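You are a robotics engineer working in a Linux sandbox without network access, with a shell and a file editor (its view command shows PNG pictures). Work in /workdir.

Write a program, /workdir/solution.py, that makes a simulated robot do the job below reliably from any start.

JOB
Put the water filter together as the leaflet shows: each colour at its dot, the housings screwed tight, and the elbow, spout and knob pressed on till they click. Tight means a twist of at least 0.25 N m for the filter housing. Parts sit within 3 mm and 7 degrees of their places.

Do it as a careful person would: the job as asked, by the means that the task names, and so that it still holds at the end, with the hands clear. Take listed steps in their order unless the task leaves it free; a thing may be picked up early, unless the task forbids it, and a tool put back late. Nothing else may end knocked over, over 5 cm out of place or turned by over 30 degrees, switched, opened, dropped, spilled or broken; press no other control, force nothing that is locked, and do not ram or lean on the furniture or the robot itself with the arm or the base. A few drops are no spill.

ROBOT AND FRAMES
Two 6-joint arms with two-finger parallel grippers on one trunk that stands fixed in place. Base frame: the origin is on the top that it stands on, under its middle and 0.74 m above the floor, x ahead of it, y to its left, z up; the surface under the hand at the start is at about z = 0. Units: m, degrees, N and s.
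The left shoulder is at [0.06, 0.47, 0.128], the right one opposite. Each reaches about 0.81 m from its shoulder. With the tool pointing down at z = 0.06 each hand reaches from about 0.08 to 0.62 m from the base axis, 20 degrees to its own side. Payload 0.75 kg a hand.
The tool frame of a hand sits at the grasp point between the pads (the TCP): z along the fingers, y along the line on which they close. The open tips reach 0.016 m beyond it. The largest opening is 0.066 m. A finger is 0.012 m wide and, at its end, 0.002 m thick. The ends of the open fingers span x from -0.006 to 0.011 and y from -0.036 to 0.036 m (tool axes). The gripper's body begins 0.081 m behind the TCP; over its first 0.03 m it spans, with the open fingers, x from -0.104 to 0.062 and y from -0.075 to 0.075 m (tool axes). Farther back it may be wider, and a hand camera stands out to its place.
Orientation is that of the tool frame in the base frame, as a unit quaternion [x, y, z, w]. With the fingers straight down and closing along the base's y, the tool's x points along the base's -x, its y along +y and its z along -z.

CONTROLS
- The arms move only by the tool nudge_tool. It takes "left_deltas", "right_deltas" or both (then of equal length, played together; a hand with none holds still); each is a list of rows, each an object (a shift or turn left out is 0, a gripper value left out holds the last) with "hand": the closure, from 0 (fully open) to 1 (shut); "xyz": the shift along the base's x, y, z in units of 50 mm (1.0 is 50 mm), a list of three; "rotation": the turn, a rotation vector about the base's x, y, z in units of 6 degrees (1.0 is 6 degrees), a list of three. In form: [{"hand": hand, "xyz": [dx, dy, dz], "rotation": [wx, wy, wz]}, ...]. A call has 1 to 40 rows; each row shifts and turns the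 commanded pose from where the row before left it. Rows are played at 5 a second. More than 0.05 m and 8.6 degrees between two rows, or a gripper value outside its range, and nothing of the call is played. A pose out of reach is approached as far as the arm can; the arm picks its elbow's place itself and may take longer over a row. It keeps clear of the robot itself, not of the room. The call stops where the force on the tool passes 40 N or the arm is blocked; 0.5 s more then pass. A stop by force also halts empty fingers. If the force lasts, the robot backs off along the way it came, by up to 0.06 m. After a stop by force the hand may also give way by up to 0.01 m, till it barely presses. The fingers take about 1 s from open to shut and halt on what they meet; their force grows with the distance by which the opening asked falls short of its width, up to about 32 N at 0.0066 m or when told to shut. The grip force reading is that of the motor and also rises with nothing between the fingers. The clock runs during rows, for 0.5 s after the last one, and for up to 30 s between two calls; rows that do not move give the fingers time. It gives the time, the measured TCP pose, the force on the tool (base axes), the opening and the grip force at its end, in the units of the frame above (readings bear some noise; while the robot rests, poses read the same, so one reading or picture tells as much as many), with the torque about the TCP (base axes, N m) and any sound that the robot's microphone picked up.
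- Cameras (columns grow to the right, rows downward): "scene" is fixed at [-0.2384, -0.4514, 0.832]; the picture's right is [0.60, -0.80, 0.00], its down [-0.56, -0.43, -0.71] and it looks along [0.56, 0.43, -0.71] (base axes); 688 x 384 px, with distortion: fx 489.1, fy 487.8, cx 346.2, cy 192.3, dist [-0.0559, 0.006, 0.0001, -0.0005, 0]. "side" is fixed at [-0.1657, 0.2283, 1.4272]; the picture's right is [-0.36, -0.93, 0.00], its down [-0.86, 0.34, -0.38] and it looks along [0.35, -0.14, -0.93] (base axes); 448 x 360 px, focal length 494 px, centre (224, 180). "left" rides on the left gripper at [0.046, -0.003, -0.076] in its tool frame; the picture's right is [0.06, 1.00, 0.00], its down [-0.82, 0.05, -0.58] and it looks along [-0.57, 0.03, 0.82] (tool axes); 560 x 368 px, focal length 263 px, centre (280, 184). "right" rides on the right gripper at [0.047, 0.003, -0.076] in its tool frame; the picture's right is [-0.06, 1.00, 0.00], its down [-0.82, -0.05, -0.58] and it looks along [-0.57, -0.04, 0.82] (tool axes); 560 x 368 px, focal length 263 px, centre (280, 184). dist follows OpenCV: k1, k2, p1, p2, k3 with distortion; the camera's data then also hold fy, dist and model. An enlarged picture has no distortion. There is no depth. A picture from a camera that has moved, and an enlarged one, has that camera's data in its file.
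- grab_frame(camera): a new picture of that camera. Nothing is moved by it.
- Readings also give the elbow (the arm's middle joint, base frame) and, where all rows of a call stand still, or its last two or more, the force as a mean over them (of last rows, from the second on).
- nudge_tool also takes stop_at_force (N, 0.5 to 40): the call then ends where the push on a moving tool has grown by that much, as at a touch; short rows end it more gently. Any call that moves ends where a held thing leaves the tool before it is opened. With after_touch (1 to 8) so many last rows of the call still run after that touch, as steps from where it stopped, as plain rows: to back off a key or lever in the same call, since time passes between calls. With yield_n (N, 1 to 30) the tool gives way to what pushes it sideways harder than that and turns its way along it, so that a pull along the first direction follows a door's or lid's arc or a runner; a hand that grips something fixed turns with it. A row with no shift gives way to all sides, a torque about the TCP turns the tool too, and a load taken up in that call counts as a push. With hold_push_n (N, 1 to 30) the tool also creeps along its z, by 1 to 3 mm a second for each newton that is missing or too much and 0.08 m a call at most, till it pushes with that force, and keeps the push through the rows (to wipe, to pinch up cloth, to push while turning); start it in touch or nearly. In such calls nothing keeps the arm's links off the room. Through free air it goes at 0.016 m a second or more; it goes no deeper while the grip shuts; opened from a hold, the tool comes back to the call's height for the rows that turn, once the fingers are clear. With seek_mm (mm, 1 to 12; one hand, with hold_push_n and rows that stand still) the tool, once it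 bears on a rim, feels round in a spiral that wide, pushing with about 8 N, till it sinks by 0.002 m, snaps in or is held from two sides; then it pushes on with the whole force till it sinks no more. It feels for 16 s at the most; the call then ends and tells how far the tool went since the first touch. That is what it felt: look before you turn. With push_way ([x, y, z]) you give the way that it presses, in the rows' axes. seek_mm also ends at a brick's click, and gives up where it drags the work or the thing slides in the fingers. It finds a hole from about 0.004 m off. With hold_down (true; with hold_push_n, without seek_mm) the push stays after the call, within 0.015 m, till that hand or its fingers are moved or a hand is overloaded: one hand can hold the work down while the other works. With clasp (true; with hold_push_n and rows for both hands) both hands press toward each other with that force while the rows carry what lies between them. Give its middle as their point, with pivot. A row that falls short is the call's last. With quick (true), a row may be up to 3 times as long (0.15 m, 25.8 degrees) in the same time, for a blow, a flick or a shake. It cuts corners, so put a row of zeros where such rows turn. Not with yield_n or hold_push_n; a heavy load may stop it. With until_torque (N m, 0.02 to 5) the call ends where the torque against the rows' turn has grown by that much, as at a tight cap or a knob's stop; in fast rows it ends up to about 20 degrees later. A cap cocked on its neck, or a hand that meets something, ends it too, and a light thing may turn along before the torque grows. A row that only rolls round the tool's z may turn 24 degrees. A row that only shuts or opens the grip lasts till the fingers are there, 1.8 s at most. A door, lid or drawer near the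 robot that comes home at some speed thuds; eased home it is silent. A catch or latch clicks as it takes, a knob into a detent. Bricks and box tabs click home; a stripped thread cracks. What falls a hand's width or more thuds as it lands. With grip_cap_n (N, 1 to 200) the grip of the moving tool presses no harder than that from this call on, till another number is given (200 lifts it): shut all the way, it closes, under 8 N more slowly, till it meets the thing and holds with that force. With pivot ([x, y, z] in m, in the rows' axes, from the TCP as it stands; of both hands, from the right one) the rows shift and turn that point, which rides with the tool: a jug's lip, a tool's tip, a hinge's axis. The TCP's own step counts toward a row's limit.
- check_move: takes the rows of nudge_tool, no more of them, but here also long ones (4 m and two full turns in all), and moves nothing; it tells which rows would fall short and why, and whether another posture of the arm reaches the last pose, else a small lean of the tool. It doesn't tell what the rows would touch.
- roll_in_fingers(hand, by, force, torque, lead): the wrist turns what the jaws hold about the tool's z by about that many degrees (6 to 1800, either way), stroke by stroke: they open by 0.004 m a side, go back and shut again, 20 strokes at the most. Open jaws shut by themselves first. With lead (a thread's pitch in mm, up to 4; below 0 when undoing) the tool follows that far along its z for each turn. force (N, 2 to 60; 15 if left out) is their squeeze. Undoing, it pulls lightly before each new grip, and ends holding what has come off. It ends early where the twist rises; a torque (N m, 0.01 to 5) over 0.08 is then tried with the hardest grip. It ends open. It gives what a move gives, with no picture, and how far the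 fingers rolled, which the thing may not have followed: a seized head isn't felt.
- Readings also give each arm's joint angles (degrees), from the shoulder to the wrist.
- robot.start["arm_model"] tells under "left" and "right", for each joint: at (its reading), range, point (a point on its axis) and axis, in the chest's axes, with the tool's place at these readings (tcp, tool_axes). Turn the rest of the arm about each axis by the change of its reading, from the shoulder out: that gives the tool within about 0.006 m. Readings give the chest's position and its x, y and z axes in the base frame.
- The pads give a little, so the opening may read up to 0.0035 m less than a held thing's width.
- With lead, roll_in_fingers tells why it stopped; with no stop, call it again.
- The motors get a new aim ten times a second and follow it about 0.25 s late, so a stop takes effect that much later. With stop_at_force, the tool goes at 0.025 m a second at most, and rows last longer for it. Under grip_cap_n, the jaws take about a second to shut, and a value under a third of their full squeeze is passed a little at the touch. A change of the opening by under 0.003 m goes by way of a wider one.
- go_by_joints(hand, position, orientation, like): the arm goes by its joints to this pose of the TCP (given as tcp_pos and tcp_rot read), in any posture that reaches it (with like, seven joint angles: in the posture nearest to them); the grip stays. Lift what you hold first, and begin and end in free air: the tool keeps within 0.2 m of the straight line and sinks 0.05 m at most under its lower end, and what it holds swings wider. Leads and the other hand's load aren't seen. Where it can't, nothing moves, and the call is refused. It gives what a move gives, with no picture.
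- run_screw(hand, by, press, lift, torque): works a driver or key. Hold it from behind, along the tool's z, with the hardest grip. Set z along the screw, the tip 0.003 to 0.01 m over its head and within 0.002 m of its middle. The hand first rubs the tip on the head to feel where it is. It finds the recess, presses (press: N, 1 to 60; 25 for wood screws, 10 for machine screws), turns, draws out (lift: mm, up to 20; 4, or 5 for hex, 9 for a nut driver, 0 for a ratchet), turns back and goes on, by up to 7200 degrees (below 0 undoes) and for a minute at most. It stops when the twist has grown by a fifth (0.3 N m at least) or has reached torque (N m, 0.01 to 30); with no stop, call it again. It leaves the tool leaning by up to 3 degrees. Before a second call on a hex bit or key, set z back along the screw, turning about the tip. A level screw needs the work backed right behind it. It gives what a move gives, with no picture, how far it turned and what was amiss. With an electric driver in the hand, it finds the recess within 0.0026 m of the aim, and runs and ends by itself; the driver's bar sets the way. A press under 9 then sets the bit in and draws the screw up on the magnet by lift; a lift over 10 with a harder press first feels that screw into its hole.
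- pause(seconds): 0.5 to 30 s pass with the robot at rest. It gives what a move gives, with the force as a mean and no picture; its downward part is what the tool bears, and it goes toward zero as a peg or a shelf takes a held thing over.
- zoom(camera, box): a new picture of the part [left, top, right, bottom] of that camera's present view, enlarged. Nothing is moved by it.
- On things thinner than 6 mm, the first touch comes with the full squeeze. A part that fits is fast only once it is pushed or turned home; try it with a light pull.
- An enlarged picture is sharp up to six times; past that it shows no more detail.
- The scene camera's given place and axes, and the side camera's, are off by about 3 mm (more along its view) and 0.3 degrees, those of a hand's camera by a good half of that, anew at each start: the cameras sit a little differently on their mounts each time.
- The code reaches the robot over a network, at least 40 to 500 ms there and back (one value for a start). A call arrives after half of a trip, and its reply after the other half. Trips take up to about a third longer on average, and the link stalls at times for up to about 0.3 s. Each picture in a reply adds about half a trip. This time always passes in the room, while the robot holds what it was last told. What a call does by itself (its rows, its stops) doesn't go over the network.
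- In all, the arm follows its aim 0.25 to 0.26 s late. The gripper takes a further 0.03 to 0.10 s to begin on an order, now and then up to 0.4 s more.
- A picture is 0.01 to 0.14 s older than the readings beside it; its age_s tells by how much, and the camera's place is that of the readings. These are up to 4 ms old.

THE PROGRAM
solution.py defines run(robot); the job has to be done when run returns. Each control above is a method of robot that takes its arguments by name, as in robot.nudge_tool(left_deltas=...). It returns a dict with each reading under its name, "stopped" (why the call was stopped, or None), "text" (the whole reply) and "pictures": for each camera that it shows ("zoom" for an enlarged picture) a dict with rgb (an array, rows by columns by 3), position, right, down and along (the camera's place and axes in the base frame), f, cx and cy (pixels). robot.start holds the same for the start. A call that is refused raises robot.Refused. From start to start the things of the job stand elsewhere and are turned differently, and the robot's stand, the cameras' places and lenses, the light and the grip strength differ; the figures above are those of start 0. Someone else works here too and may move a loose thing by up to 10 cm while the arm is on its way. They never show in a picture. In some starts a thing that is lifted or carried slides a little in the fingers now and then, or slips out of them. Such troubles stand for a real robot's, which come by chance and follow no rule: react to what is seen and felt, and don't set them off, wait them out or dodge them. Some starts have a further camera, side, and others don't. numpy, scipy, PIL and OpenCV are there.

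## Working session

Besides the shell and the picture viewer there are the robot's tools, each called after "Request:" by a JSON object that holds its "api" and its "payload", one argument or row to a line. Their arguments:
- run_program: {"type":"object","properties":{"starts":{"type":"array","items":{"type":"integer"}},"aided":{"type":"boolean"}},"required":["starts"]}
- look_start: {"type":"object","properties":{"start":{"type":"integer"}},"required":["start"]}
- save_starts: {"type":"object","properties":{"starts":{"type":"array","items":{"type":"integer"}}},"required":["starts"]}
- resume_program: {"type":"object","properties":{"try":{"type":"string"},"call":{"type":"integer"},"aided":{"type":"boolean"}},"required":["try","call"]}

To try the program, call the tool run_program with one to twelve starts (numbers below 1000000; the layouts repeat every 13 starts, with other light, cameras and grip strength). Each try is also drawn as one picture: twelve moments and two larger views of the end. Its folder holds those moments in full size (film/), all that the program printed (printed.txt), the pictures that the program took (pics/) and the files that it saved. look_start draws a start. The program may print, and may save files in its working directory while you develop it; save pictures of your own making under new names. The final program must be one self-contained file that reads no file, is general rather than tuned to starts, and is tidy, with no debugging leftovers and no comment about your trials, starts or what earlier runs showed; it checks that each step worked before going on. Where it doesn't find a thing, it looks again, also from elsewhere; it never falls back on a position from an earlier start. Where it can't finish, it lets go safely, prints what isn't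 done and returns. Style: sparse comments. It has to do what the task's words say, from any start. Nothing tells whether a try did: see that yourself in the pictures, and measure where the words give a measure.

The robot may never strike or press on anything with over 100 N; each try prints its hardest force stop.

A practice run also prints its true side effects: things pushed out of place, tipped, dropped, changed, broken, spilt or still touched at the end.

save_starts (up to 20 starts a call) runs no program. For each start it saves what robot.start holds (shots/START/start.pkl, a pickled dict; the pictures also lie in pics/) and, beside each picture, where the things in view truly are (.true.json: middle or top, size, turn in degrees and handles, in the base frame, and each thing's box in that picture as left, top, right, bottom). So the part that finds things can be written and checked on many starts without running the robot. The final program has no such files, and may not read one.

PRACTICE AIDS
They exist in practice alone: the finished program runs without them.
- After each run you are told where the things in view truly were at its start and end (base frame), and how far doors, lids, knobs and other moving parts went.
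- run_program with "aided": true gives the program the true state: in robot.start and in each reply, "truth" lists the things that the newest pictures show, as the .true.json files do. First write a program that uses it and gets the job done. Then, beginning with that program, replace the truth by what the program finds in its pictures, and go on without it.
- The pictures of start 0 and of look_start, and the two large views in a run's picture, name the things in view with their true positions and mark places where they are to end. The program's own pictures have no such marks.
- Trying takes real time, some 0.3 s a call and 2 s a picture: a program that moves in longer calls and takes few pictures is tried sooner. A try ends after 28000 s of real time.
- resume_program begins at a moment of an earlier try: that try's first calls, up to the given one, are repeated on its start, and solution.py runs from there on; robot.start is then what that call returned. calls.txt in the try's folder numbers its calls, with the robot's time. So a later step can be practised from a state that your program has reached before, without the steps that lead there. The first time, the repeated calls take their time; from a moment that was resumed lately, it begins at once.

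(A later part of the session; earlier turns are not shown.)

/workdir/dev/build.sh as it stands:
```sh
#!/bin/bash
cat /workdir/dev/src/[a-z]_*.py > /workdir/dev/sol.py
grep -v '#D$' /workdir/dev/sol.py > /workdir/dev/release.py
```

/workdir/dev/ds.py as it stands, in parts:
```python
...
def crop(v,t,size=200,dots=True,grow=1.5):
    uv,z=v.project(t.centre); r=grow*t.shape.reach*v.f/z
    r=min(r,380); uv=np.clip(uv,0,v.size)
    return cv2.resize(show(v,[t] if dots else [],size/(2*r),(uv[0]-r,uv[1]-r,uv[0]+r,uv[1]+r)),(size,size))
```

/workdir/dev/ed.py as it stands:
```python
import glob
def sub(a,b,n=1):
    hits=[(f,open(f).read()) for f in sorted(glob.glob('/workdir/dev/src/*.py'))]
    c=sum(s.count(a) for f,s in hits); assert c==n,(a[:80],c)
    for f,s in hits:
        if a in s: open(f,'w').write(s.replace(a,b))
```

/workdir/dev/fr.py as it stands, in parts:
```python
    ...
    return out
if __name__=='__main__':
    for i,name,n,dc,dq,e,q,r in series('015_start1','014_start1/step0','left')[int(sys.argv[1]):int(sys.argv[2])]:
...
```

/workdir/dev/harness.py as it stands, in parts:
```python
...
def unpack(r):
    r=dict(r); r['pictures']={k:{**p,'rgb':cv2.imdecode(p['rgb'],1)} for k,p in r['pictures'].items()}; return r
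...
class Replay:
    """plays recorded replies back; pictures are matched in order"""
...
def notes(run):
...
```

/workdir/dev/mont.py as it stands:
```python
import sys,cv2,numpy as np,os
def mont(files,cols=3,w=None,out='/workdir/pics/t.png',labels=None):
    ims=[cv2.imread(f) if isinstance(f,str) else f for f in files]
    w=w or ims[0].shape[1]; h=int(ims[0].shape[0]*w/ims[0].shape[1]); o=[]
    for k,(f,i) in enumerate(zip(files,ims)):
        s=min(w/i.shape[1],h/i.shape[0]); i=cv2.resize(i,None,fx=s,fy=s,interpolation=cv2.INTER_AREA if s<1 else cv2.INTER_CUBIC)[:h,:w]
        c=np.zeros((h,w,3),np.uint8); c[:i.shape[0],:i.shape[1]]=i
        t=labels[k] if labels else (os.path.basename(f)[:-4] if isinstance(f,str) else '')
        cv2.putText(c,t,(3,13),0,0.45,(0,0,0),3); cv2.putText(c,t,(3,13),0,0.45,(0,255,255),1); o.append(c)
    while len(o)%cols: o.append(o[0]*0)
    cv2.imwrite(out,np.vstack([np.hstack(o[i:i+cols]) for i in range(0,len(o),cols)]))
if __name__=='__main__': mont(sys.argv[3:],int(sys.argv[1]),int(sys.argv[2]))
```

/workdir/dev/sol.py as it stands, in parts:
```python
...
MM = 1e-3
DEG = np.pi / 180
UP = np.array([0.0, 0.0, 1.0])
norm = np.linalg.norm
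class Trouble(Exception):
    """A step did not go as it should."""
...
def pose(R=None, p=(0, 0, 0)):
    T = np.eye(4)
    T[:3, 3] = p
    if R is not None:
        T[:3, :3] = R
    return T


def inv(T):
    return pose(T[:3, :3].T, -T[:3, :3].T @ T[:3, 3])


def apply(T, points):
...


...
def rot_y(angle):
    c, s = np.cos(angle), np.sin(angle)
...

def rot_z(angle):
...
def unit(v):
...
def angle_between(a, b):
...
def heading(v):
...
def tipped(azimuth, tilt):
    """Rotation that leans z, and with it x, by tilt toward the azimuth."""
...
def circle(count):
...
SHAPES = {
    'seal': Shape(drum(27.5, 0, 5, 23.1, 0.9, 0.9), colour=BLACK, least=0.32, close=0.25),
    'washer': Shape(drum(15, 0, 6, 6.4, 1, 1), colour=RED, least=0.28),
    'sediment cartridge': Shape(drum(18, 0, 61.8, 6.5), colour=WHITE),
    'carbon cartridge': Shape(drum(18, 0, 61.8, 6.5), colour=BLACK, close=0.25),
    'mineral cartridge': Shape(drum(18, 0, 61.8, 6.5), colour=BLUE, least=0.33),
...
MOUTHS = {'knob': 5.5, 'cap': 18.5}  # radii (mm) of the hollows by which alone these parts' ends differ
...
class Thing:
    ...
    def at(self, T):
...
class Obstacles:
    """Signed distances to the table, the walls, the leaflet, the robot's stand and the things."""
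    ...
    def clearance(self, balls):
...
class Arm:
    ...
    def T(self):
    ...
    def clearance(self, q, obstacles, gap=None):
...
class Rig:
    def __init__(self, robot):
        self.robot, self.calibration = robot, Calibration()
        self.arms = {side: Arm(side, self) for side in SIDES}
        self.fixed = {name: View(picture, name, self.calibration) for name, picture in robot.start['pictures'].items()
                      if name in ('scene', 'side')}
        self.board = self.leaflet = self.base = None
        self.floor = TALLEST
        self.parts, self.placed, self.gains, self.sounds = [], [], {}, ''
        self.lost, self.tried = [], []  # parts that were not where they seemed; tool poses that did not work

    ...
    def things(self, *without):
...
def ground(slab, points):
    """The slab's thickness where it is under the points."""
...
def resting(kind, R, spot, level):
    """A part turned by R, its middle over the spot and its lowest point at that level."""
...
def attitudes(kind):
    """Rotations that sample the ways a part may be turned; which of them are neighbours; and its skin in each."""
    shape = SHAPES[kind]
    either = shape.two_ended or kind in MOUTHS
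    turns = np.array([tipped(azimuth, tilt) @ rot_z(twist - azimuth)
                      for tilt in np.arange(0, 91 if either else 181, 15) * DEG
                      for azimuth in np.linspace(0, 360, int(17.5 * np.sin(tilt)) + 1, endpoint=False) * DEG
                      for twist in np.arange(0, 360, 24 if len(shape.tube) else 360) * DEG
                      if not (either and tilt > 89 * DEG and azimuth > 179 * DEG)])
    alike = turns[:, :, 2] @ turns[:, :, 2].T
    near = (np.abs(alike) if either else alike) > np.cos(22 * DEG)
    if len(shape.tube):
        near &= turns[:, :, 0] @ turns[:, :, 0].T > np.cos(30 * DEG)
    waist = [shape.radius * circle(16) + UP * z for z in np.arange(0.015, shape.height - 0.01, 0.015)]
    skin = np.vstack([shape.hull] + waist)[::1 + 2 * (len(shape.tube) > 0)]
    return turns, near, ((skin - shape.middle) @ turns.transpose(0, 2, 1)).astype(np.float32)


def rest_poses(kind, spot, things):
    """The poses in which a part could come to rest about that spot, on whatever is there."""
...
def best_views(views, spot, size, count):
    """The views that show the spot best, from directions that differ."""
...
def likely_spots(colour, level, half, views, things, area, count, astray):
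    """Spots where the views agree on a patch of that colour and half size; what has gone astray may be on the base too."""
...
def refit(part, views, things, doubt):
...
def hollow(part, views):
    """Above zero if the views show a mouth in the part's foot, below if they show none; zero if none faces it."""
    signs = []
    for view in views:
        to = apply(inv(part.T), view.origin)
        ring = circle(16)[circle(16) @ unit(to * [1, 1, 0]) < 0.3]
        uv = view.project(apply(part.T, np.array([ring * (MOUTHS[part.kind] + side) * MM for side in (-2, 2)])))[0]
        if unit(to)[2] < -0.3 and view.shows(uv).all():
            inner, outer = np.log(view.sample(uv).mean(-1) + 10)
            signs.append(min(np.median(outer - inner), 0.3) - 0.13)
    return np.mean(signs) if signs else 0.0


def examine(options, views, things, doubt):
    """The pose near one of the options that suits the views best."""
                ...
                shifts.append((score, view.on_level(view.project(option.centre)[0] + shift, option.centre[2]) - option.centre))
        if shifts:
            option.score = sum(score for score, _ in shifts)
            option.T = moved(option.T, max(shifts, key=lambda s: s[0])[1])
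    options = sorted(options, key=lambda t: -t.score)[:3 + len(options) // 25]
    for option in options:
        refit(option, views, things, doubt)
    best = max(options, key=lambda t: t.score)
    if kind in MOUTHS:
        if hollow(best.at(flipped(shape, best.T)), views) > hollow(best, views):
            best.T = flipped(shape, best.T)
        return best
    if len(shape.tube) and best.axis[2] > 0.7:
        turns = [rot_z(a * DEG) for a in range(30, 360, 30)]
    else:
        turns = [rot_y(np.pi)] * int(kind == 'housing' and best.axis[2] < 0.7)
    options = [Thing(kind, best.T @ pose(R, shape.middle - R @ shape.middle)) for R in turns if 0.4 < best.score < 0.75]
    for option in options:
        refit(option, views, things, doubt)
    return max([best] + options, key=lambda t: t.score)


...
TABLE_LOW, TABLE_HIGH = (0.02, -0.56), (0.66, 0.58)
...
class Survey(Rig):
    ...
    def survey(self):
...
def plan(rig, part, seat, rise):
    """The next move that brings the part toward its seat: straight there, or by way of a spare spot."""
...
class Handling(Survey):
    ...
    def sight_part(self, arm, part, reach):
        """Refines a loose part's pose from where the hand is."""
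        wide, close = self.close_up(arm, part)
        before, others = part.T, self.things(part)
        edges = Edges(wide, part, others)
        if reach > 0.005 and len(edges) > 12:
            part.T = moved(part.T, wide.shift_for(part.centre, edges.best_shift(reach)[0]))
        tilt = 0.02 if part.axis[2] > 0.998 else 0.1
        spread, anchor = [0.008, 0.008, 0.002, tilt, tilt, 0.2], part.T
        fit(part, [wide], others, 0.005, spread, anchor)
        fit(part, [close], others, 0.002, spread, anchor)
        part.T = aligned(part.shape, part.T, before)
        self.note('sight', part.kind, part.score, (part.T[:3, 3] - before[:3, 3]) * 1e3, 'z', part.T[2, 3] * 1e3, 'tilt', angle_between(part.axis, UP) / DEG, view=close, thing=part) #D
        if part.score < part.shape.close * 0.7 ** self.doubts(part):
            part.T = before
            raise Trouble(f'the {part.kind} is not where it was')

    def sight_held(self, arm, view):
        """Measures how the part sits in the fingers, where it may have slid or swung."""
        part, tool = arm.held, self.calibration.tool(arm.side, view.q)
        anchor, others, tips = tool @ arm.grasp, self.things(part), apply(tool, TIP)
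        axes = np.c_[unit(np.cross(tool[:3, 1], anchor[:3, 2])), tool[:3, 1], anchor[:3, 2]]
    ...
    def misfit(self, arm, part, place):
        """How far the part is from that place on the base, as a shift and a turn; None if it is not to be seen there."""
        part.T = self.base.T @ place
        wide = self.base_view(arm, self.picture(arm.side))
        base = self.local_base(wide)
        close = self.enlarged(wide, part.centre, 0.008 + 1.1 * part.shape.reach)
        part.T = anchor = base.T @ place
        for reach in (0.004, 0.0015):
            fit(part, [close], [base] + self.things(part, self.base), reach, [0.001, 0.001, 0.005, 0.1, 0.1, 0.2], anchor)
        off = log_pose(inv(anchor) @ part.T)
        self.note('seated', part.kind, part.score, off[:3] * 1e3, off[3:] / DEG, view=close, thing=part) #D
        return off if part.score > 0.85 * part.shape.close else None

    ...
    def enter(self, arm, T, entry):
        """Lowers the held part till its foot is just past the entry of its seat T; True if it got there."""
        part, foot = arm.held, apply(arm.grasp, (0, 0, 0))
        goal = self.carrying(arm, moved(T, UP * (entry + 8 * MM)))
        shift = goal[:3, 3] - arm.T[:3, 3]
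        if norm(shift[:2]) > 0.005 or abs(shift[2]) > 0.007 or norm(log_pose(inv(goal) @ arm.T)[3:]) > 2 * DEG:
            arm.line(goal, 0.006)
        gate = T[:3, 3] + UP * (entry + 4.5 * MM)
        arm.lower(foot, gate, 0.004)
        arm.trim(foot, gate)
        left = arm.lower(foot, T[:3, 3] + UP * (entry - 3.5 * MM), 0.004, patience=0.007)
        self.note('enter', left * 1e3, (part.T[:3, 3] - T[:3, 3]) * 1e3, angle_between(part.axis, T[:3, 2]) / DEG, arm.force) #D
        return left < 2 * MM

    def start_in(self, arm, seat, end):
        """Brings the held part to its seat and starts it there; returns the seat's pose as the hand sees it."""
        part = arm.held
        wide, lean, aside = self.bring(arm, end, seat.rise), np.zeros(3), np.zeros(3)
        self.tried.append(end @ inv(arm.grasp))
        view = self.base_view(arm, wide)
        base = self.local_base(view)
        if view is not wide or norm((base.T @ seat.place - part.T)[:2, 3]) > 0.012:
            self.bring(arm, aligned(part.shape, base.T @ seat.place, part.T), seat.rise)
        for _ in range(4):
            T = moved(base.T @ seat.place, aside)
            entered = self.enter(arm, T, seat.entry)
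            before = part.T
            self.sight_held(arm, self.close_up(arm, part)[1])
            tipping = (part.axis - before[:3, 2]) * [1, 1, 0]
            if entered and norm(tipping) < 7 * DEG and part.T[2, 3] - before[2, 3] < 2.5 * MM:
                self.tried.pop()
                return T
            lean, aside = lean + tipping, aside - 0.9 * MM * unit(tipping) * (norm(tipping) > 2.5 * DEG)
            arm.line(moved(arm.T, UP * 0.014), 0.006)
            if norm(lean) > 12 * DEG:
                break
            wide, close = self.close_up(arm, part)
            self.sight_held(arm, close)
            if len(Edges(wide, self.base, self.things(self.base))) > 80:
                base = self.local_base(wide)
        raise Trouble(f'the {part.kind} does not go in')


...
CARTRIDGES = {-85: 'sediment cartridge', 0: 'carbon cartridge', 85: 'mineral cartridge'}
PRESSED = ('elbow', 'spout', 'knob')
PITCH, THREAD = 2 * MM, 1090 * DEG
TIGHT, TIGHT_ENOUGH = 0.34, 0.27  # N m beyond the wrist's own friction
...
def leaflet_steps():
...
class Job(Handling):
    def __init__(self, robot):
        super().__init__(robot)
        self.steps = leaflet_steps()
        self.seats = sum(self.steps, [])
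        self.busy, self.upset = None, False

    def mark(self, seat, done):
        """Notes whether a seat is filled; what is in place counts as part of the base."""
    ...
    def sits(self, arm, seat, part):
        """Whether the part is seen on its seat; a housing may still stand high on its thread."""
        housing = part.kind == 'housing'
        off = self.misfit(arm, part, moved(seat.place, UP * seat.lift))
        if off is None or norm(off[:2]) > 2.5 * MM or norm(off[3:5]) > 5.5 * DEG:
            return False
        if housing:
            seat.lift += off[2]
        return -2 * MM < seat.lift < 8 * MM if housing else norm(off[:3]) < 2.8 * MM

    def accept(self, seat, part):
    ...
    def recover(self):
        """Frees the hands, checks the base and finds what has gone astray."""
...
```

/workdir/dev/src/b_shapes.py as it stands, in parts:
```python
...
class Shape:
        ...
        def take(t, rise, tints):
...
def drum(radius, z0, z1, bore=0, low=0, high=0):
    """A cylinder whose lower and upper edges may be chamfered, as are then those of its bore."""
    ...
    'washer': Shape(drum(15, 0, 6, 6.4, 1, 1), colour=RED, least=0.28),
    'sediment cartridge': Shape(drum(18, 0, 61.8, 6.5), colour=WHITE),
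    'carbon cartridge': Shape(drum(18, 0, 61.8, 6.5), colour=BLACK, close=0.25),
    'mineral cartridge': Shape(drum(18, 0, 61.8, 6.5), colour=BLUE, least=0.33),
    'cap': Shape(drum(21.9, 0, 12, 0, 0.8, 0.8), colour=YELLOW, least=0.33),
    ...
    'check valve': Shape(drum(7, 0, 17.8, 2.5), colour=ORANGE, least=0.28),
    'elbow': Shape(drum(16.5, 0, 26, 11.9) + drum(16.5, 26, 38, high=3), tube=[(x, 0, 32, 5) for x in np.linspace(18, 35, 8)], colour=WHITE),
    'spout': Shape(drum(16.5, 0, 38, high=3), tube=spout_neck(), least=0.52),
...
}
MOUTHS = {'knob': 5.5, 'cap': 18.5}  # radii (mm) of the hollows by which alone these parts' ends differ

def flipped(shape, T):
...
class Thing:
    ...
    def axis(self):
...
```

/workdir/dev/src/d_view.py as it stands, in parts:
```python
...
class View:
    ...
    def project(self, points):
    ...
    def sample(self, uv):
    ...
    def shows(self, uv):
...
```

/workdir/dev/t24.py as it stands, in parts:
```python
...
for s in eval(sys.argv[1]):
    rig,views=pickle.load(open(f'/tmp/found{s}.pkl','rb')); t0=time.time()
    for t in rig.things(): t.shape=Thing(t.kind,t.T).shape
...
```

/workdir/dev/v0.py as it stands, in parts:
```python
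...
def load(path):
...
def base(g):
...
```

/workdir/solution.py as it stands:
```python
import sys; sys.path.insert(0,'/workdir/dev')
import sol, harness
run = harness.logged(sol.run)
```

View /workdir/pics/t.png

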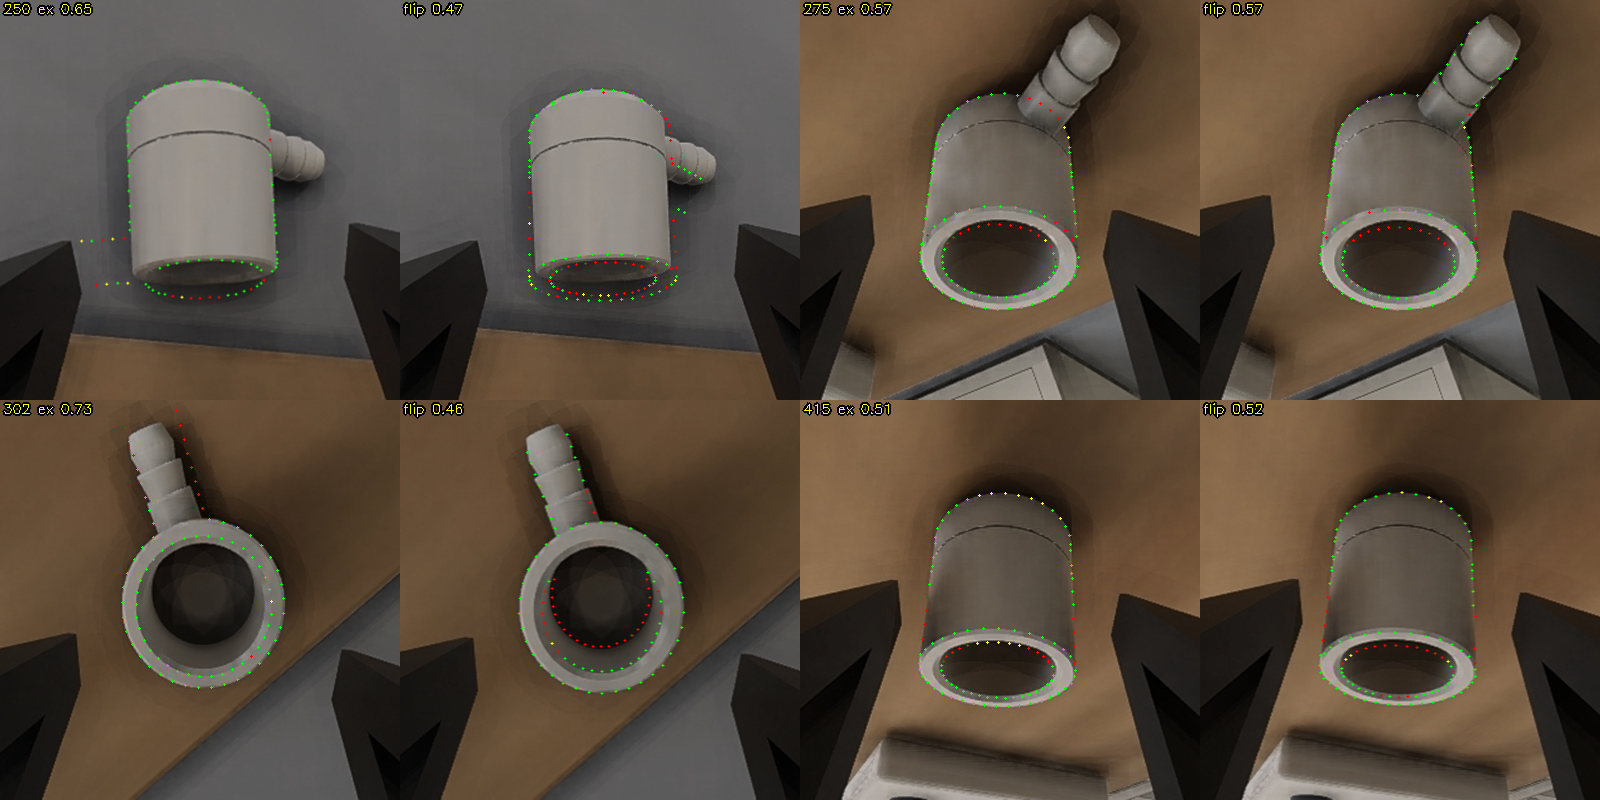

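```bash
cd /workdir/dev; cat > e.py <<'E'
from ed import sub
sub("""drum(16.5, 0, 26, 11.9) + drum(16.5, 26, 38, high=3), tube=[(x, 0, 32, 5) for x in np.linspace(18, 35, 8)]""","""drum(16.5, 0, 26, 13) + drum(16.5, 26, 38, high=3), tube=[(x, 0, 32, 5) for x in np.linspace(18, 35, 14)]""")
sub("""MOUTHS = {'knob': 5.5, 'cap': 18.5}  # radii (mm) of the hollows by which alone these parts' ends differ""",
"""MOUTHS = {'knob': (3.5, 7.5), 'cap': (16.5, 20.5), 'elbow': (8, 14.5)}  # radii (mm) in and round the hollow of the foot""")
sub("""    either = shape.two_ended or kind in MOUTHS
""","""    either = shape.two_ended or (kind in MOUTHS and not len(shape.tube))
""")
sub("""        uv = view.project(apply(part.T, np.array([ring * (MOUTHS[part.kind] + side) * MM for side in (-2, 2)])))[0]
        if unit(to)[2] < -0.3 and view.shows(uv).all():
            inner, outer = np.log(view.sample(uv).mean(-1) + 10)
            signs.append(min(np.median(outer - inner), 0.3) - 0.13)
    return np.mean(signs) if signs else 0.0
""","""        uv = view.project(apply(part.T, np.multiply.outer(MOUTHS[part.kind], ring) * MM))[0]
        shown = view.shows(uv).all(0)
        if unit(to)[2] < -0.3 and shown.mean() > 0.7:
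            inner, outer = np.log(view.sample(uv).mean(-1) + 10)[:, shown]
            signs.append(np.clip(np.median(outer - inner), -0.05, 0.3) - 0.13)
    return np.mean(signs) if signs else 0.0


def reversed_ends(part, views):
    \"\"\"Above zero if the views show the part's mouth at what was taken for its top.\"\"\"
    return hollow(part.at(flipped(part.shape, part.T)), views) - hollow(part, views) if part.kind in MOUTHS else 0.0
""")
E
python e.py; ./build.sh; cat > t27.py <<'E'
from ds import *
import harness,sys,collections
D=collections.defaultdict(list)
for run in sorted(glob.glob('/workdir/runs/03[67]_*')):
  for k,tag,v,t,o in harness.notes(run):
    if tag not in('sight','held') or t.kind not in MOUTHS or t.score<.25: continue
    D[t.kind,tag,run[-2:]=='13' and t.kind=='elbow'].append((round(float(reversed_ends(t,[v])),2),run[-2:],k))
for k,v in sorted(D.items()):
    v.sort(); print(k,len(v),np.percentile([x[0] for x in v],[0,10,50,90,100]),v[-4:] if not k[2] else v[:8])
E
python t27.py; cat replay.py
```

```text
('cap', 'held', False) 89 [-0.18 -0.16  0.    0.    0.  ] [(0.0, 't2', 116), (0.0, 't7', 76), (0.0, 't7', 79), (0.0, 't7', 81)]
('cap', 'sight', False) 96 [-0.18 -0.14 -0.12 -0.11 -0.09] [(-0.1, '21', 91), (-0.1, '22', 80), (-0.1, '24', 88), (-0.09, '16', 90)]
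('elbow', 'held', False) 21 [-0.18 -0.18  0.    0.    0.02] [(0.0, '22', 185), (0.0, 't2', 203), (0.0, 't2', 205), (0.02, '25', 175)]
('elbow', 'held', True) 89 [-0.18  0.    0.    0.17  0.17] [(-0.18, '13', 392), (-0.18, '13', 393), (-0.01, '13', 290), (-0.01, '13', 416), (0.0, '13', 252), (0.0, '13', 255), (0.0, '13', 260), (0.0, '13', 261)]
('elbow', 'sight', False) 26 [-0.18 -0.18 -0.18 -0.18 -0.17] [(-0.18, 't2', 198), (-0.18, 't2', 199), (-0.18, 't2', 202), (-0.17, 't2', 201)]
('elbow', 'sight', True) 24 [-0.18   0.051  0.17   0.17   0.17 ] [(-0.18, '13', 415), (0.0, '13', 250), (0.0, '13', 251), (0.17, '13', 253), (0.17, '13', 254), (0.17, '13', 274), (0.17, '13', 275), (0.17, '13', 302)]
('knob', 'held', False) 23 [-0.18  -0.166 -0.12  -0.08   0.   ] [(-0.08, '16', 198), (-0.08, '25', 193), (-0.03, '14', 247), (0.0, '22', 198)]
('knob', 'sight', False) 21 [-0.18 -0.13 -0.11 -0.09  0.  ] [(-0.1, '22', 200), (-0.09, '18', 190), (0.0, '22', 196), (0.0, '22', 197)]
import sys,os,importlib.util,harness
run=sys.argv[1]; script=sys.argv[2] if len(sys.argv)>2 else '/workdir/solution.py'
os.makedirs('/tmp/replay',exist_ok=True); os.system('rm -rf /tmp/replay/*'); os.chdir('/tmp/replay')
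spec=importlib.util.spec_from_file_location('s',script); m=importlib.util.module_from_spec(spec); spec.loader.exec_module(m)
r=harness.Replay(run); r.i=int(os.environ.get("AT",0)); m.run(r)
```

```bash
cd /workdir/dev; cat > e.py <<'E'
from ed import sub
sub('''    if kind in MOUTHS:
        if hollow(best.at(flipped(shape, best.T)), views) > hollow(best, views):
            best.T = flipped(shape, best.T)
        return best
    if len(shape.tube) and best.axis[2] > 0.7:
        turns = [rot_z(a * DEG) for a in range(30, 360, 30)]
    else:
        turns = [rot_y(np.pi)] * int(kind == 'housing' and best.axis[2] < 0.7)
    options = [Thing(kind, best.T @ pose(R, shape.middle - R @ shape.middle)) for R in turns if 0.4 < best.score < 0.75]
    for option in options:
        refit(option, views, things, doubt)
    return max([best] + options, key=lambda t: t.score)
''','''    plausible = best.score > 0.4
    if reversed_ends(best, views) > 0:
        best.T, best.score = flipped(shape, best.T), best.score * (not len(shape.tube))
    if len(shape.tube) and (best.axis[2] > 0.7 or kind == 'elbow'):
        turns = [rot_z(a * DEG) for a in range(0, 360, 30)]
    else:
        turns = [rot_y(np.pi)] * int(kind == 'housing' and best.axis[2] < 0.7)
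    options = [Thing(kind, best.T @ pose(R, shape.middle - R @ shape.middle)) for R in turns if plausible and best.score < 0.75]
    for option in options:
        refit(option, views, things, doubt)
    return max([best] + options, key=lambda t: t.score)
''')
sub('''            raise Trouble(f'the {part.kind} is not where it was')

    def sight_held''','''            raise Trouble(f'the {part.kind} is not where it was')
        if reversed_ends(part, [close]) > 0.08:
            part.T, self.busy = flipped(part.shape, part.T), None
            raise Trouble(f'the {part.kind} is the other way up')

    def sight_held''')
sub('''        self.busy, self.upset = None, False

    def mark''','''        self.upset = False

    def mark''')
sub('''        self.board = self.leaflet = self.base = None
''','''        self.board = self.leaflet = self.base = self.busy = None
''')
# seat checks
sub('''        if off is None or norm(off[:2]) > 2.5 * MM or norm(off[3:5]) > 5.5 * DEG:
            return False
        if housing:
            seat.lift += off[2]
        return -2 * MM < seat.lift < 8 * MM if housing else norm(off[:3]) < 2.8 * MM
''','''        if off is None or norm(off[:2]) > 2.5 * MM or norm(off[3:5]) > max(5.5 * DEG, 2.6 * MM / part.shape.reach):
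            return False
        if housing:
            seat.lift += off[2]
        return -3 * MM < seat.lift < 8 * MM if housing else -4.5 * MM < off[2] < 2.6 * MM
''')
sub('''        return off if part.score > 0.85 * part.shape.close else None''','''        return off if part.score > 0.8 * min(part.shape.close, part.shape.least) else None''')
sub('''            if entered and norm(tipping) < 7 * DEG and part.T[2, 3] - before[2, 3] < 2.5 * MM:''',
'''            if entered and (part.kind in PRESSED or (norm(tipping) < 7 * DEG and part.T[2, 3] - before[2, 3] < 2.5 * MM)):''')
sub('''PRESSED = ('elbow', 'spout', 'knob')
''','')
sub('''MOUTHS = {''','''PRESSED = ('elbow', 'spout', 'knob')
MOUTHS = {''')
sub("        return left < 2 * MM\n","        return left < (1.3 if part.kind == 'washer' else 2) * MM\n")
E
python e.py; ./build.sh; cat > t28.py <<'E'
# replay a survey with the present code, print what was found
import sys,os,harness,sol
os.makedirs('/tmp/replay',exist_ok=True); os.chdir('/tmp/replay')
j=sol.Job(harness.Rec(harness.Replay(sys.argv[1])))
j.survey()
for t in j.parts:
    if t.kind=='elbow': print(t.axis,t.T[:3,0])
E
python t28.py 037_start13 | grep -v 'found [^e]'; python t4.py "[0,5,9]"
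```

```text
92@74 found elbow 0.59 [183.8,-154.3,18.9] 87.73
[0.993 0.115 0.04 ] [ 0.022  0.149 -0.989]
0 [0.367 0.02 ] 55 s hous:0.72? hous:0.62 hous:0.60? cap:0.63 cap:0.62 cap:0.43 mine:0.56 wash:0.53 wash:0.52 wash:0.34 flow:0.41 chec:0.35 carb:0.82 seal:0.73 seal:0.56 seal:0.54 knob:0.63?t34 sedi:0.78 elbo:0.78?t90 spou:0.77?
5 [0.366 0.014] 28 s hous:0.71?t90 hous:0.68 hous:0.66?t90 cap:0.67 cap:0.55 cap:0.54 mine:0.57 wash:0.44 wash:0.40 wash:0.39 flow:0.42 chec:0.38 carb:0.79 seal:0.77 seal:0.72 seal:0.63 knob:0.68? sedi:0.78 elbo:0.80? spou:0.80?
9 [0.365 0.018] 30 s hous:0.71 hous:0.65? hous:0.61?t89 cap:0.67 cap:0.66 cap:0.61 mine:0.56 wash:0.55 wash:0.55 wash:0.53 flow:0.41 chec:0.33!e3,t92/90 carb:0.82 seal:0.81 seal:0.63 seal:0.62 knob:0.57? sedi:0.78 elbo:0.77? spou:0.79?
```

```bash
cd /workdir/dev; cat > t28.py <<'E'
# replay a survey with the present code; keeps the state before gather
import sys,os,harness,sol,pickle
os.makedirs('/tmp/replay',exist_ok=True); os.chdir('/tmp/replay')
j=sol.Job(harness.Rec(harness.Replay(sys.argv[1])))
def g(views,*a,**k):
    j.robot=None; del j.gather; pickle.dump((j,views),open(f'/tmp/sv_{sys.argv[1]}.pkl','wb')); raise SystemExit
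j.gather=g
j.survey()
E
python t28.py 037_start13 >/dev/null; cat > t23.py <<'E'
from ds import *
rig,views=pickle.load(open('/tmp/sv_037_start13.pkl','rb'))
for t in rig.things(): t.shape=Thing(t.kind,t.T).shape
th=rig.things(); spot=np.array([.1838,-.1543,.019])
b=examine(rest_poses('elbow',spot,th),views,th,2.5e-3); print(b.score,b.axis,b.T[:3,0])
vs=best_views(views,spot,.016,12)
f=b.at(flipped(b.shape,b.T))
print([(v.camera,round(v.f/norm(v.origin-spot)),round(float(hollow(b,[v])),2),round(float(hollow(f,[v])),2)) for v in vs])
mont([crop(v,b,250,grow=1.2) for v in vs],6,250)
E
python t23.py
```

```text
0.7477439034452098 [-0.993 -0.118  0.001] [-0.112  0.937 -0.331]
[('side', 1088, 0.0, 0.0), ('scene', 1082, 0.13, 0.0), ('right', 838, 0.0, 0.0), ('right', 681, 0.0, 0.0), ('right', 789, 0.0, 0.0), ('left', 559, 0.0, 0.0), ('left', 521, -0.18, 0.0), ('side', 1088, 0.0, 0.0), ('scene', 1081, 0.17, 0.0), ('scene', 1065, 0.11, 0.0), ('scene', 1064, 0.15, 0.0), ('scene', 1154, 0.14, 0.0)]
```

View /workdir/pics/t.png

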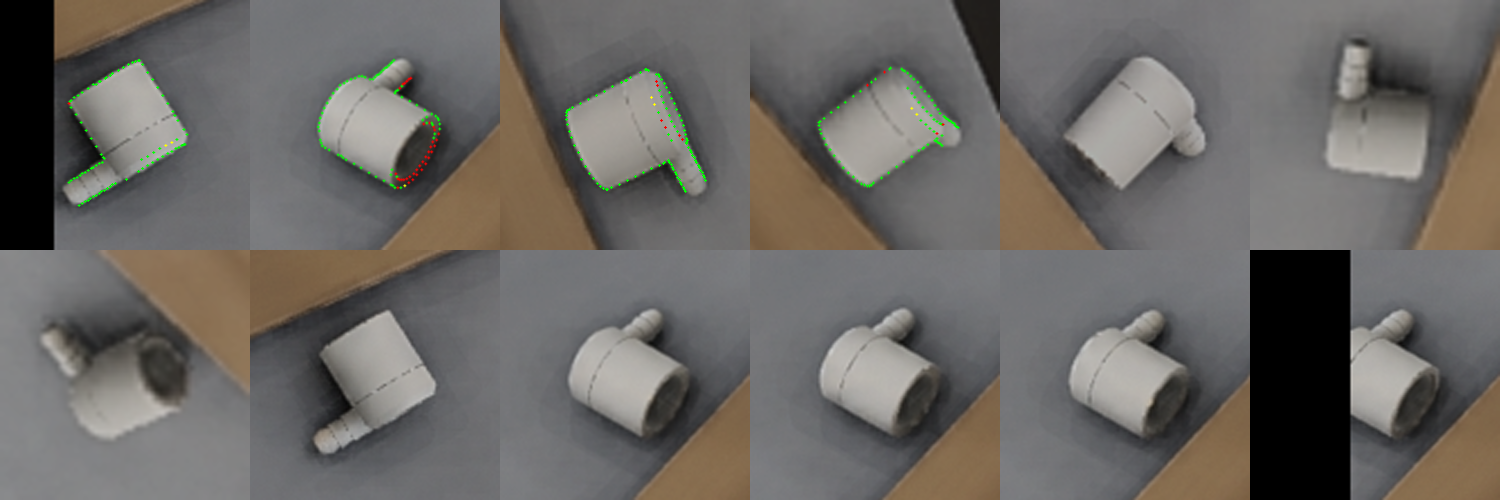

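```bash
cd /workdir/dev; cat > e.py <<'E'
from ed import sub
sub('''    plausible = best.score > 0.4
    if reversed_ends(best, views) > 0:
        best.T, best.score = flipped(shape, best.T), best.score * (not len(shape.tube))
    if len(shape.tube) and (best.axis[2] > 0.7 or kind == 'elbow'):
        turns = [rot_z(a * DEG) for a in range(0, 360, 30)]
    else:
        turns = [rot_y(np.pi)] * int(kind == 'housing' and best.axis[2] < 0.7)
    options = [Thing(kind, best.T @ pose(R, shape.middle - R @ shape.middle)) for R in turns if plausible and best.score < 0.75]
    for option in options:
        refit(option, views, things, doubt)
    return max([best] + options, key=lambda t: t.score)
''','''    ends = [best.T, flipped(shape, best.T)]
    if kind in MOUTHS and not len(shape.tube):
        best.T = ends[int(reversed_ends(best, views) > 0)]
        return best
    ends = ends if kind == 'elbow' or (kind == 'housing' and best.axis[2] < 0.7) else ends[:1]
    twists = range(0, 360, 30) if kind == 'elbow' or (kind == 'spout' and best.axis[2] > 0.7) else (0,)
    options = [Thing(kind, T @ pose(rot_z(twist * DEG))) for T in ends for twist in twists if 0.4 < best.score < 0.75][1:]
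    for option in options:
        refit(option, views, things, doubt)
    return max([best] + options, key=lambda t: t.score - 0.2 * reversed_ends(t, views))
''')
E
python e.py; ./build.sh; cat > t23.py <<'E'
from ds import *
rig,views=pickle.load(open('/tmp/sv_037_start13.pkl','rb'))
for t in rig.things(): t.shape=Thing(t.kind,t.T).shape
th=rig.things(); rs=np.random.default_rng(0)
for i in range(6):
    spot=np.array([.1838,-.1543,.019])+rs.normal(0,.004,3)*[1,1,0]; t0=time.time()
    b=examine(rest_poses('elbow',spot,th),views,th,2.5e-3); print(b.score,b.axis,b.T[:3,0],time.time()-t0)
E
python t23.py
cat > t29.py <<'E'
# coverage of the planner for parts that were dropped and rolled
from ds import *
import sys,sol
def setup(s,kind):
    rig,views=pickle.load(open(f'/tmp/found{s}.pkl','rb'))
    for t in rig.things(): t.shape=Thing(t.kind,t.T).shape
    rig.__class__=Job; rig.steps=leaflet_steps(); rig.seats=sum(rig.steps,[]); rig.tried=[]; rig.lost=[]; rig.floor=0; rig.busy=None
    for seat in rig.seats:
        if seat.kind==kind: return rig,seat
        p=[t for t in rig.parts if t.kind==seat.kind]
        if p: rig.parts.remove(p[0])
        rig.mark(seat,True)
def drop(rig,part,seat,rs):
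    sh=part.shape; ob=Obstacles(rig.board,rig.things(rig.board,part),floor=-1,bare=True)
    def state(c,ax):
        hull=c+np.outer(np.linspace(-1,1,5),ax)*sh.height/2
        z=ground(rig.board,hull); return z
    for _ in range(100):
        c=part.centre+rs.uniform(0,1)*((rig.base.T@seat.place)[:3,3]-part.centre)+rs.normal(0,.03,3); a=rs.uniform(0,7)
        R=tipped(a,np.pi/2); way=R[:,1]*rs.choice([-1,1]); last=None; lev=None
        for d in np.arange(0,rs.exponential(.15)+.003,.002):
            p=c+way*d; z=state(p*[1,1,0],R[:,2])
            level=z[2]
            t=resting(part.kind,R,p,level)
            pts=np.vstack([apply(t.T,sh.radius*circle(16)+UP*h) for h in np.linspace(0,sh.height,6)])
            if ob.clearance(np.c_[pts,0*pts[:,0]]).min()<0 or (pts[:,2]<ground(rig.board,pts)-1e-4).any() or p[0]<-.03 or p[1]<-.58: break
            last=t
        if last is not None: part.T=last.T; return
if __name__=='__main__':
  rs=np.random.default_rng(int(sys.argv[2]) if len(sys.argv)>2 else 0); fails=[]; n=0
  for s in eval(sys.argv[1]):
    for kind in ('housing','mineral cartridge','housing','sediment cartridge'):
        rig,seat=setup(s,kind); ps=[t for t in rig.parts if t.kind==kind]; part=ps[rs.integers(len(ps))]
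        drop(rig,part,seat,rs); t0=time.time(); T0=part.T.copy(); w=''; n+=1
        for _ in range(4):
            move=plan(rig,part,rig.base.T@seat.place,seat.rise)
            if move.arm is None: w+='FAIL'; fails.append((s,kind,rig.parts.index(part),part.T.copy())); break
            w+=f"{move.arm.side[0]}{angle_between(move.take[:3,2],-UP)/DEG:.0f}/{angle_between(move.put[:3,2],-UP)/DEG:.0f}>"
            part.T=move.put@inv(move.take)@move.start.part.T
            if move.final: break
        print(s,kind[:4],(apply(T0,part.shape.middle)*1e3).round(),w,round(time.time()-t0),'s',end=' | ',flush=True)
    print()
  print(len(fails),'of',n); pickle.dump(fails,open(f'/tmp/fails{sys.argv[2]}.pkl','wb'))
E
ls /tmp/found*; (timeout 500 python t29.py "range(0,7)" 1 > /tmp/a1 & timeout 500 python t29.py "range(7,13)" 2 > /tmp/a2; wait); cat /tmp/a1 /tmp/a2
```

```text
0.7469279342630479 [-0.993 -0.118  0.001] [-0.112  0.936 -0.332] 5.109952688217163
0.7449770296724474 [-0.993 -0.118  0.001] [-0.111  0.935 -0.336] 5.051393747329712
0.7487644326089896 [-0.993 -0.117  0.001] [-0.112  0.939 -0.326] 5.535388708114624
0.7443056218013626 [-0.993 -0.118  0.001] [-0.111  0.936 -0.334] 5.0798020362854
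0.7467346652332956 [-0.993 -0.118  0.001] [-0.111  0.936 -0.334] 5.43649435043335
0.7480391468113743 [-0.993 -0.118  0.001] [-0.111  0.936 -0.334] 5.645288944244385
/tmp/found0.pkl
/tmp/found1.pkl
/tmp/found10.pkl
/tmp/found11.pkl
/tmp/found12.pkl
/tmp/found2.pkl
/tmp/found3.pkl
/tmp/found4.pkl
/tmp/found5.pkl
/tmp/found6.pkl
/tmp/found7.pkl
/tmp/found8.pkl
/tmp/found9.pkl
0 hous [ 306. -166.   39.] r26/68>l22/22> 3 s | 0 mine [406. 207.  30.] l50/40>r8/8> 2 s | 0 hous [ 382. -181.   39.] r38/52>l22/22> 3 s | 0 sedi [349. 361.  30.] l46/44>l0/0> 1 s | 
1 hous [ 451. -359.   39.] r37/68>l22/22> 4 s | 1 mine [175. 241.  18.] l46/44>r8/8> 2 s | 1 hous [ 506. -136.   39.] r52/40>l22/22> 3 s | 1 sedi [403. 187.  30.] l50/40>l0/0> 1 s | 
2 hous [ 401. -341.   39.] r22/68>l15/15> 2 s | 2 mine [270. 413.  30.] l46/44>r0/0> 2 s | 2 hous [ 518. -247.   27.] r15/0>r46/44>l15/15> 5 s | 2 sedi [264. 200.  30.] r50/40>l0/0> 1 s | 
3 hous [ 358. -327.   39.] r22/68>l22/22> 3 s | 3 mine [475. 182.  30.] l30/60>r0/0> 1 s | 3 hous [ 464. -251.   39.] r37/68>l22/22> 3 s | 3 sedi [223. 248.  30.] l30/60>l0/0> 1 s | 
4 hous [ 381. -233.   39.] r52/60>l15/15> 8 s | 4 mine [453. 383.  30.] l30/60>r0/0> 2 s | 4 hous [ 284. -237.   39.] r30/60>l15/15> 2 s | 4 sedi [368. 172.  30.] l47/52>l0/0> 1 s | 
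5 hous [ 450. -357.   39.] r30/60>l22/22> 4 s | 5 mine [537. 274.  18.] l46/44>r0/0> 2 s | 5 hous [ 508. -386.   39.] r40/52>l22/22> 4 s | 5 sedi [415. 272.  30.] l46/44>l0/0> 1 s | 
6 hous [ 296. -337.   39.] r26/68>l15/15> 3 s | 6 mine [458. -54.  30.] FAIL 1 s | 6 hous [ 464. -254.   39.] r70/20> 3 s | 6 sedi [257. 190.  30.] l22/68>l0/0> 1 s | 
1 of 28
7 hous [ 349. -222.   39.] r38/52>l0/0> 1 s | 7 mine [217. 318.  30.] l46/44>l8/8> 1 s | 7 hous [403. -49.  39.] r46/44>l0/0> 2 s | 7 sedi [421. 283.  30.] l52/40>l0/0> 1 s | 
8 hous [ 450. -239.   39.] r30/30>r54/36>l22/22> 5 s | 8 mine [377. 182.  30.] l46/44>r0/0> 1 s | 8 hous [ 349. -356.   39.] r46/44>l22/22> 3 s | 8 sedi [404. 170.  30.] l53/44>l0/0> 1 s | 
9 hous [ 480. -179.   39.] r26/68>l22/22> 4 s | 9 mine [214. 272.  30.] l38/52>r8/8> 2 s | 9 hous [ 305. -306.   39.] r53/44>l22/22> 3 s | 9 sedi [352. 229.  30.] l46/44>l0/0> 1 s | 
10 hous [ 459. -251.   39.] r46/44>l22/22> 4 s | 10 mine [506. 163.  30.] l26/68>r0/0> 1 s | 10 hous [ 512. -257.   39.] r54/36>l22/22> 4 s | 10 sedi [460. 251.  30.] l50/40>l0/0> 1 s | 
11 hous [ 492. -222.   39.] r21/15>r54/36>l22/22> 5 s | 11 mine [447. 176.  30.] l47/52>r0/0> 1 s | 11 hous [ 508. -152.   39.] r0/0>r46/44>l22/22> 5 s | 11 sedi [375. 274.  30.] l38/52>l0/0> 1 s | 
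12 hous [ 467. -354.   39.] r22/68>r0/0> 1 s | 12 mine [166.  27.  30.] l50/40>l0/0> 1 s | 12 hous [ 418. -228.   39.] r46/44>r0/0> 1 s | 12 sedi [436. 353.  30.] l46/44>r0/0> 1 s | 
0 of 24
```

```bash
cd /workdir/dev; ls ../runs/037_start17/ck | tr '\n' ' '; cat t25.py; cat > t30.py <<'E'
# replay recover() from a checkpoint; keeps the gather inputs
import sys,os,harness,sol,pickle
from ds import *
os.makedirs('/tmp/replay',exist_ok=True); os.chdir('/tmp/replay')
run,n=sys.argv[1],int(sys.argv[2])
r=harness.Replay(run); r.i=n; r.start=harness.unpack(r.R[n][2]); rec=harness.Rec(r)
job,_=pickle.load(open(f'/workdir/runs/{run}/ck/c{n}.ck','rb')); job.robot=rec; rec.n=n
for t in job.parts+job.lost: t.shape=SHAPES[t.kind]
job.mark(job.seats[0],job.seats[0].done)
G=[]
def g(views,*a,**k): G.append(views)
job.gather=g
try: job.recover()
except SystemExit: pass
job.robot=None; del job.gather
pickle.dump((job,G),open('/tmp/g.pkl','wb')); print([len(v) for v in G])
E
python t30.py 037_start17 466 | tail -1; cat > t23.py <<'E'
from ds import *
job,G=pickle.load(open('/tmp/g.pkl','rb'))
t=Thing('mineral cartridge',pose(None,(.655,.269,-.012)))
vs=[v for g in G for v in g if v.shows(v.project(t.centre)[0]) and v.project(t.centre)[1]>0]
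print(job.leaflet.T[:3,3],job.board.T[:3,3],[(v.camera,round(v.f/v.project(t.centre)[1])) for v in vs])
mont([crop(v,t,250,grow=2.5) for v in vs][:12],6,250)
E
python t23.py
```

```text
c1014.ck c1155.ck c1296.ck c141.ck c1437.ck c1578.ck c1723.ck c178.ck c1864.ck c2005.ck c213.ck c2146.ck c220.ck c235.ck c265.ck c315.ck c335.ck c364.ck c400.ck c422.ck c452.ck c466.ck c591.ck c732.ck c873.ck """smoke test: replays from checkpoints"""
import sol,harness,os,sys,traceback,io,contextlib
os.makedirs('/tmp/rp',exist_ok=True); os.chdir('/tmp/rp')
run=sys.argv[1]; rp=harness.Replay(run); full=rp.R
for n in map(int,sys.argv[2:]):
    rp.R=full[:n+90]; rp.i=n
    j=n
    while 'left_tcp_pos' not in full[j][2]: j-=1
    rp.start=harness.unpack(full[j][2])
    rec=harness.Rec(rp); out=io.StringIO()
    with contextlib.redirect_stdout(out):
        try:
            job=harness.restore(f'{run}/ck/c{n}',rec); rp.i=n
            for s in job.seats: s.__dict__.setdefault('left',sol.THREAD)
            job.assemble()
        except SystemExit: pass
        except Exception: print(traceback.format_exc()[-700:])
    L=[l[:110] for l in out.getvalue().split('\n') if not any(w in l for w in(' trim ',' low ','Trouble:','ck c'))]
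    print('==',n,*L[:7],*(['...']+L[-7:] if 'Error' in out.getvalue() else []),sep='\n')
[5, 40, 40]
[0.569 0.003 0.129] [ 0.317  0.015 -0.   ] [('left', 663), ('left', 865), ('left', 583), ('scene', 1027), ('left', 637), ('left', 533), ('right', 428), ('right', 369), ('right', 392), ('right', 423), ('scene', 862), ('scene', 877), ('side', 1031), ('side', 1030), ('left', 598), ('left', 517), ('right', 395), ('scene', 862), ('scene', 877), ('side', 1031), ('side', 1030)]
```

View /workdir/pics/t.png

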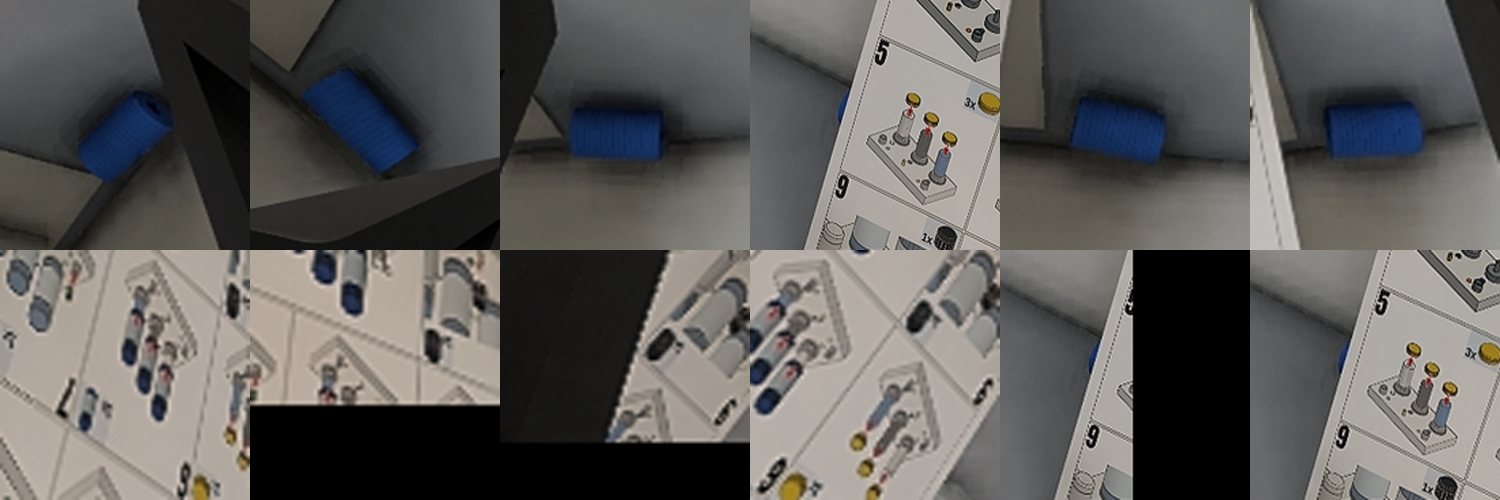

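```bash
cd /workdir/dev; cat > t23.py <<'E'
from ds import *
job,G=pickle.load(open('/tmp/g.pkl','rb'))
th=job.things(); sh=SHAPES['mineral cartridge']
for views in G[:2]:
  for area in ((TABLE_LOW,TABLE_HIGH),((-.04,-.59),(.72,.6))):
    sp=likely_spots(sh.colour,.024,.023,views,th,area,5,True); print(np.array(sp))
    if sp:
        b=examine(rest_poses('mineral cartridge',sp[0],th),views,th,2.5e-3); print(b.score,b.centre,b.axis,[(e.view.camera,len(e),round(e.hits)) for e in b.edges])
ims=[]
for s in (0,4,7,12):
    rig,views=pickle.load(open(f'/tmp/found{s}.pkl','rb'))
    g=np.moveaxis(np.mgrid[.48:.2:-.001,.7:-.7:-.001,0:0:1j][...,0],0,-1)
    P=apply(rig.board.T,g); acc=np.zeros(g.shape); w=np.zeros(g.shape[:2])
    for v in views:
        if v.camera!='side': continue
        uv,z=v.project(P); m=v.shows(uv)&(z>0); acc+=v.sample(uv)*m[...,None]; w+=m
    im=(acc/np.maximum(w,1)[...,None])[...,::-1].clip(0,255).astype(np.uint8).copy()
    for x in (.375,.35): im[int((.48-x)*1e3),::6]=(0,0,255)
    im[::6,100]=(0,0,255); im[::6,1300]=(0,0,255); ims.append(im); print(s,rig.board.T[:2,3],heading(rig.board.T[:3,0])/DEG,apply(inv(rig.board.T),rig.leaflet.T[:3,3]))
cv2.imwrite('/workdir/pics/t.png',np.vstack(ims))
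E
python t23.py
```

```text
[[0.658 0.256 0.024]
 [0.647 0.285 0.024]
 [0.647 0.228 0.024]
 [0.624 0.251 0.024]]
0.08114102603976439 [0.667 0.255 0.018] [0.99  0.118 0.076] [('left', 103, 8), ('left', 98, 6), ('left', 110, 12)]
[[0.656 0.255 0.024]
 [0.667 0.284 0.024]
 [0.667 0.227 0.024]
 [0.633 0.278 0.024]
 [0.69  0.261 0.024]]
0.08810678415363224 [0.661 0.245 0.018] [-0.788  0.615 -0.036] [('left', 114, 8), ('left', 115, 12), ('left', 87, 10)]
[[0.658 0.268 0.024]
 [0.647 0.239 0.024]
 [0.647 0.297 0.024]
 [0.624 0.262 0.024]]
0.15986263861581257 [0.659 0.263 0.018] [-0.     1.     0.026] [('side', 45, 2), ('left', 68, 19)]
[[ 0.656  0.267  0.024]
 [ 0.644  0.238  0.024]
 [ 0.667  0.295  0.024]
 [ 0.144 -0.59   0.024]
 [ 0.679  0.244  0.024]]
0.17039737097790422 [0.659 0.263 0.018] [0.021 0.999 0.037] [('side', 46, 2), ('scene', 8, 2), ('left', 66, 20)]
0 [0.367 0.02 ] 0.14476181029958565 [ 0.257 -0.025  0.13 ]
4 [0.309 0.015] -0.665852918892418 [ 0.255 -0.014  0.129]
7 [0.365 0.018] -0.17198528341718777 [ 0.265 -0.003  0.131]
12 [0.316 0.014] 0.44241668626730746 [0.257 0.015 0.13 ]
```

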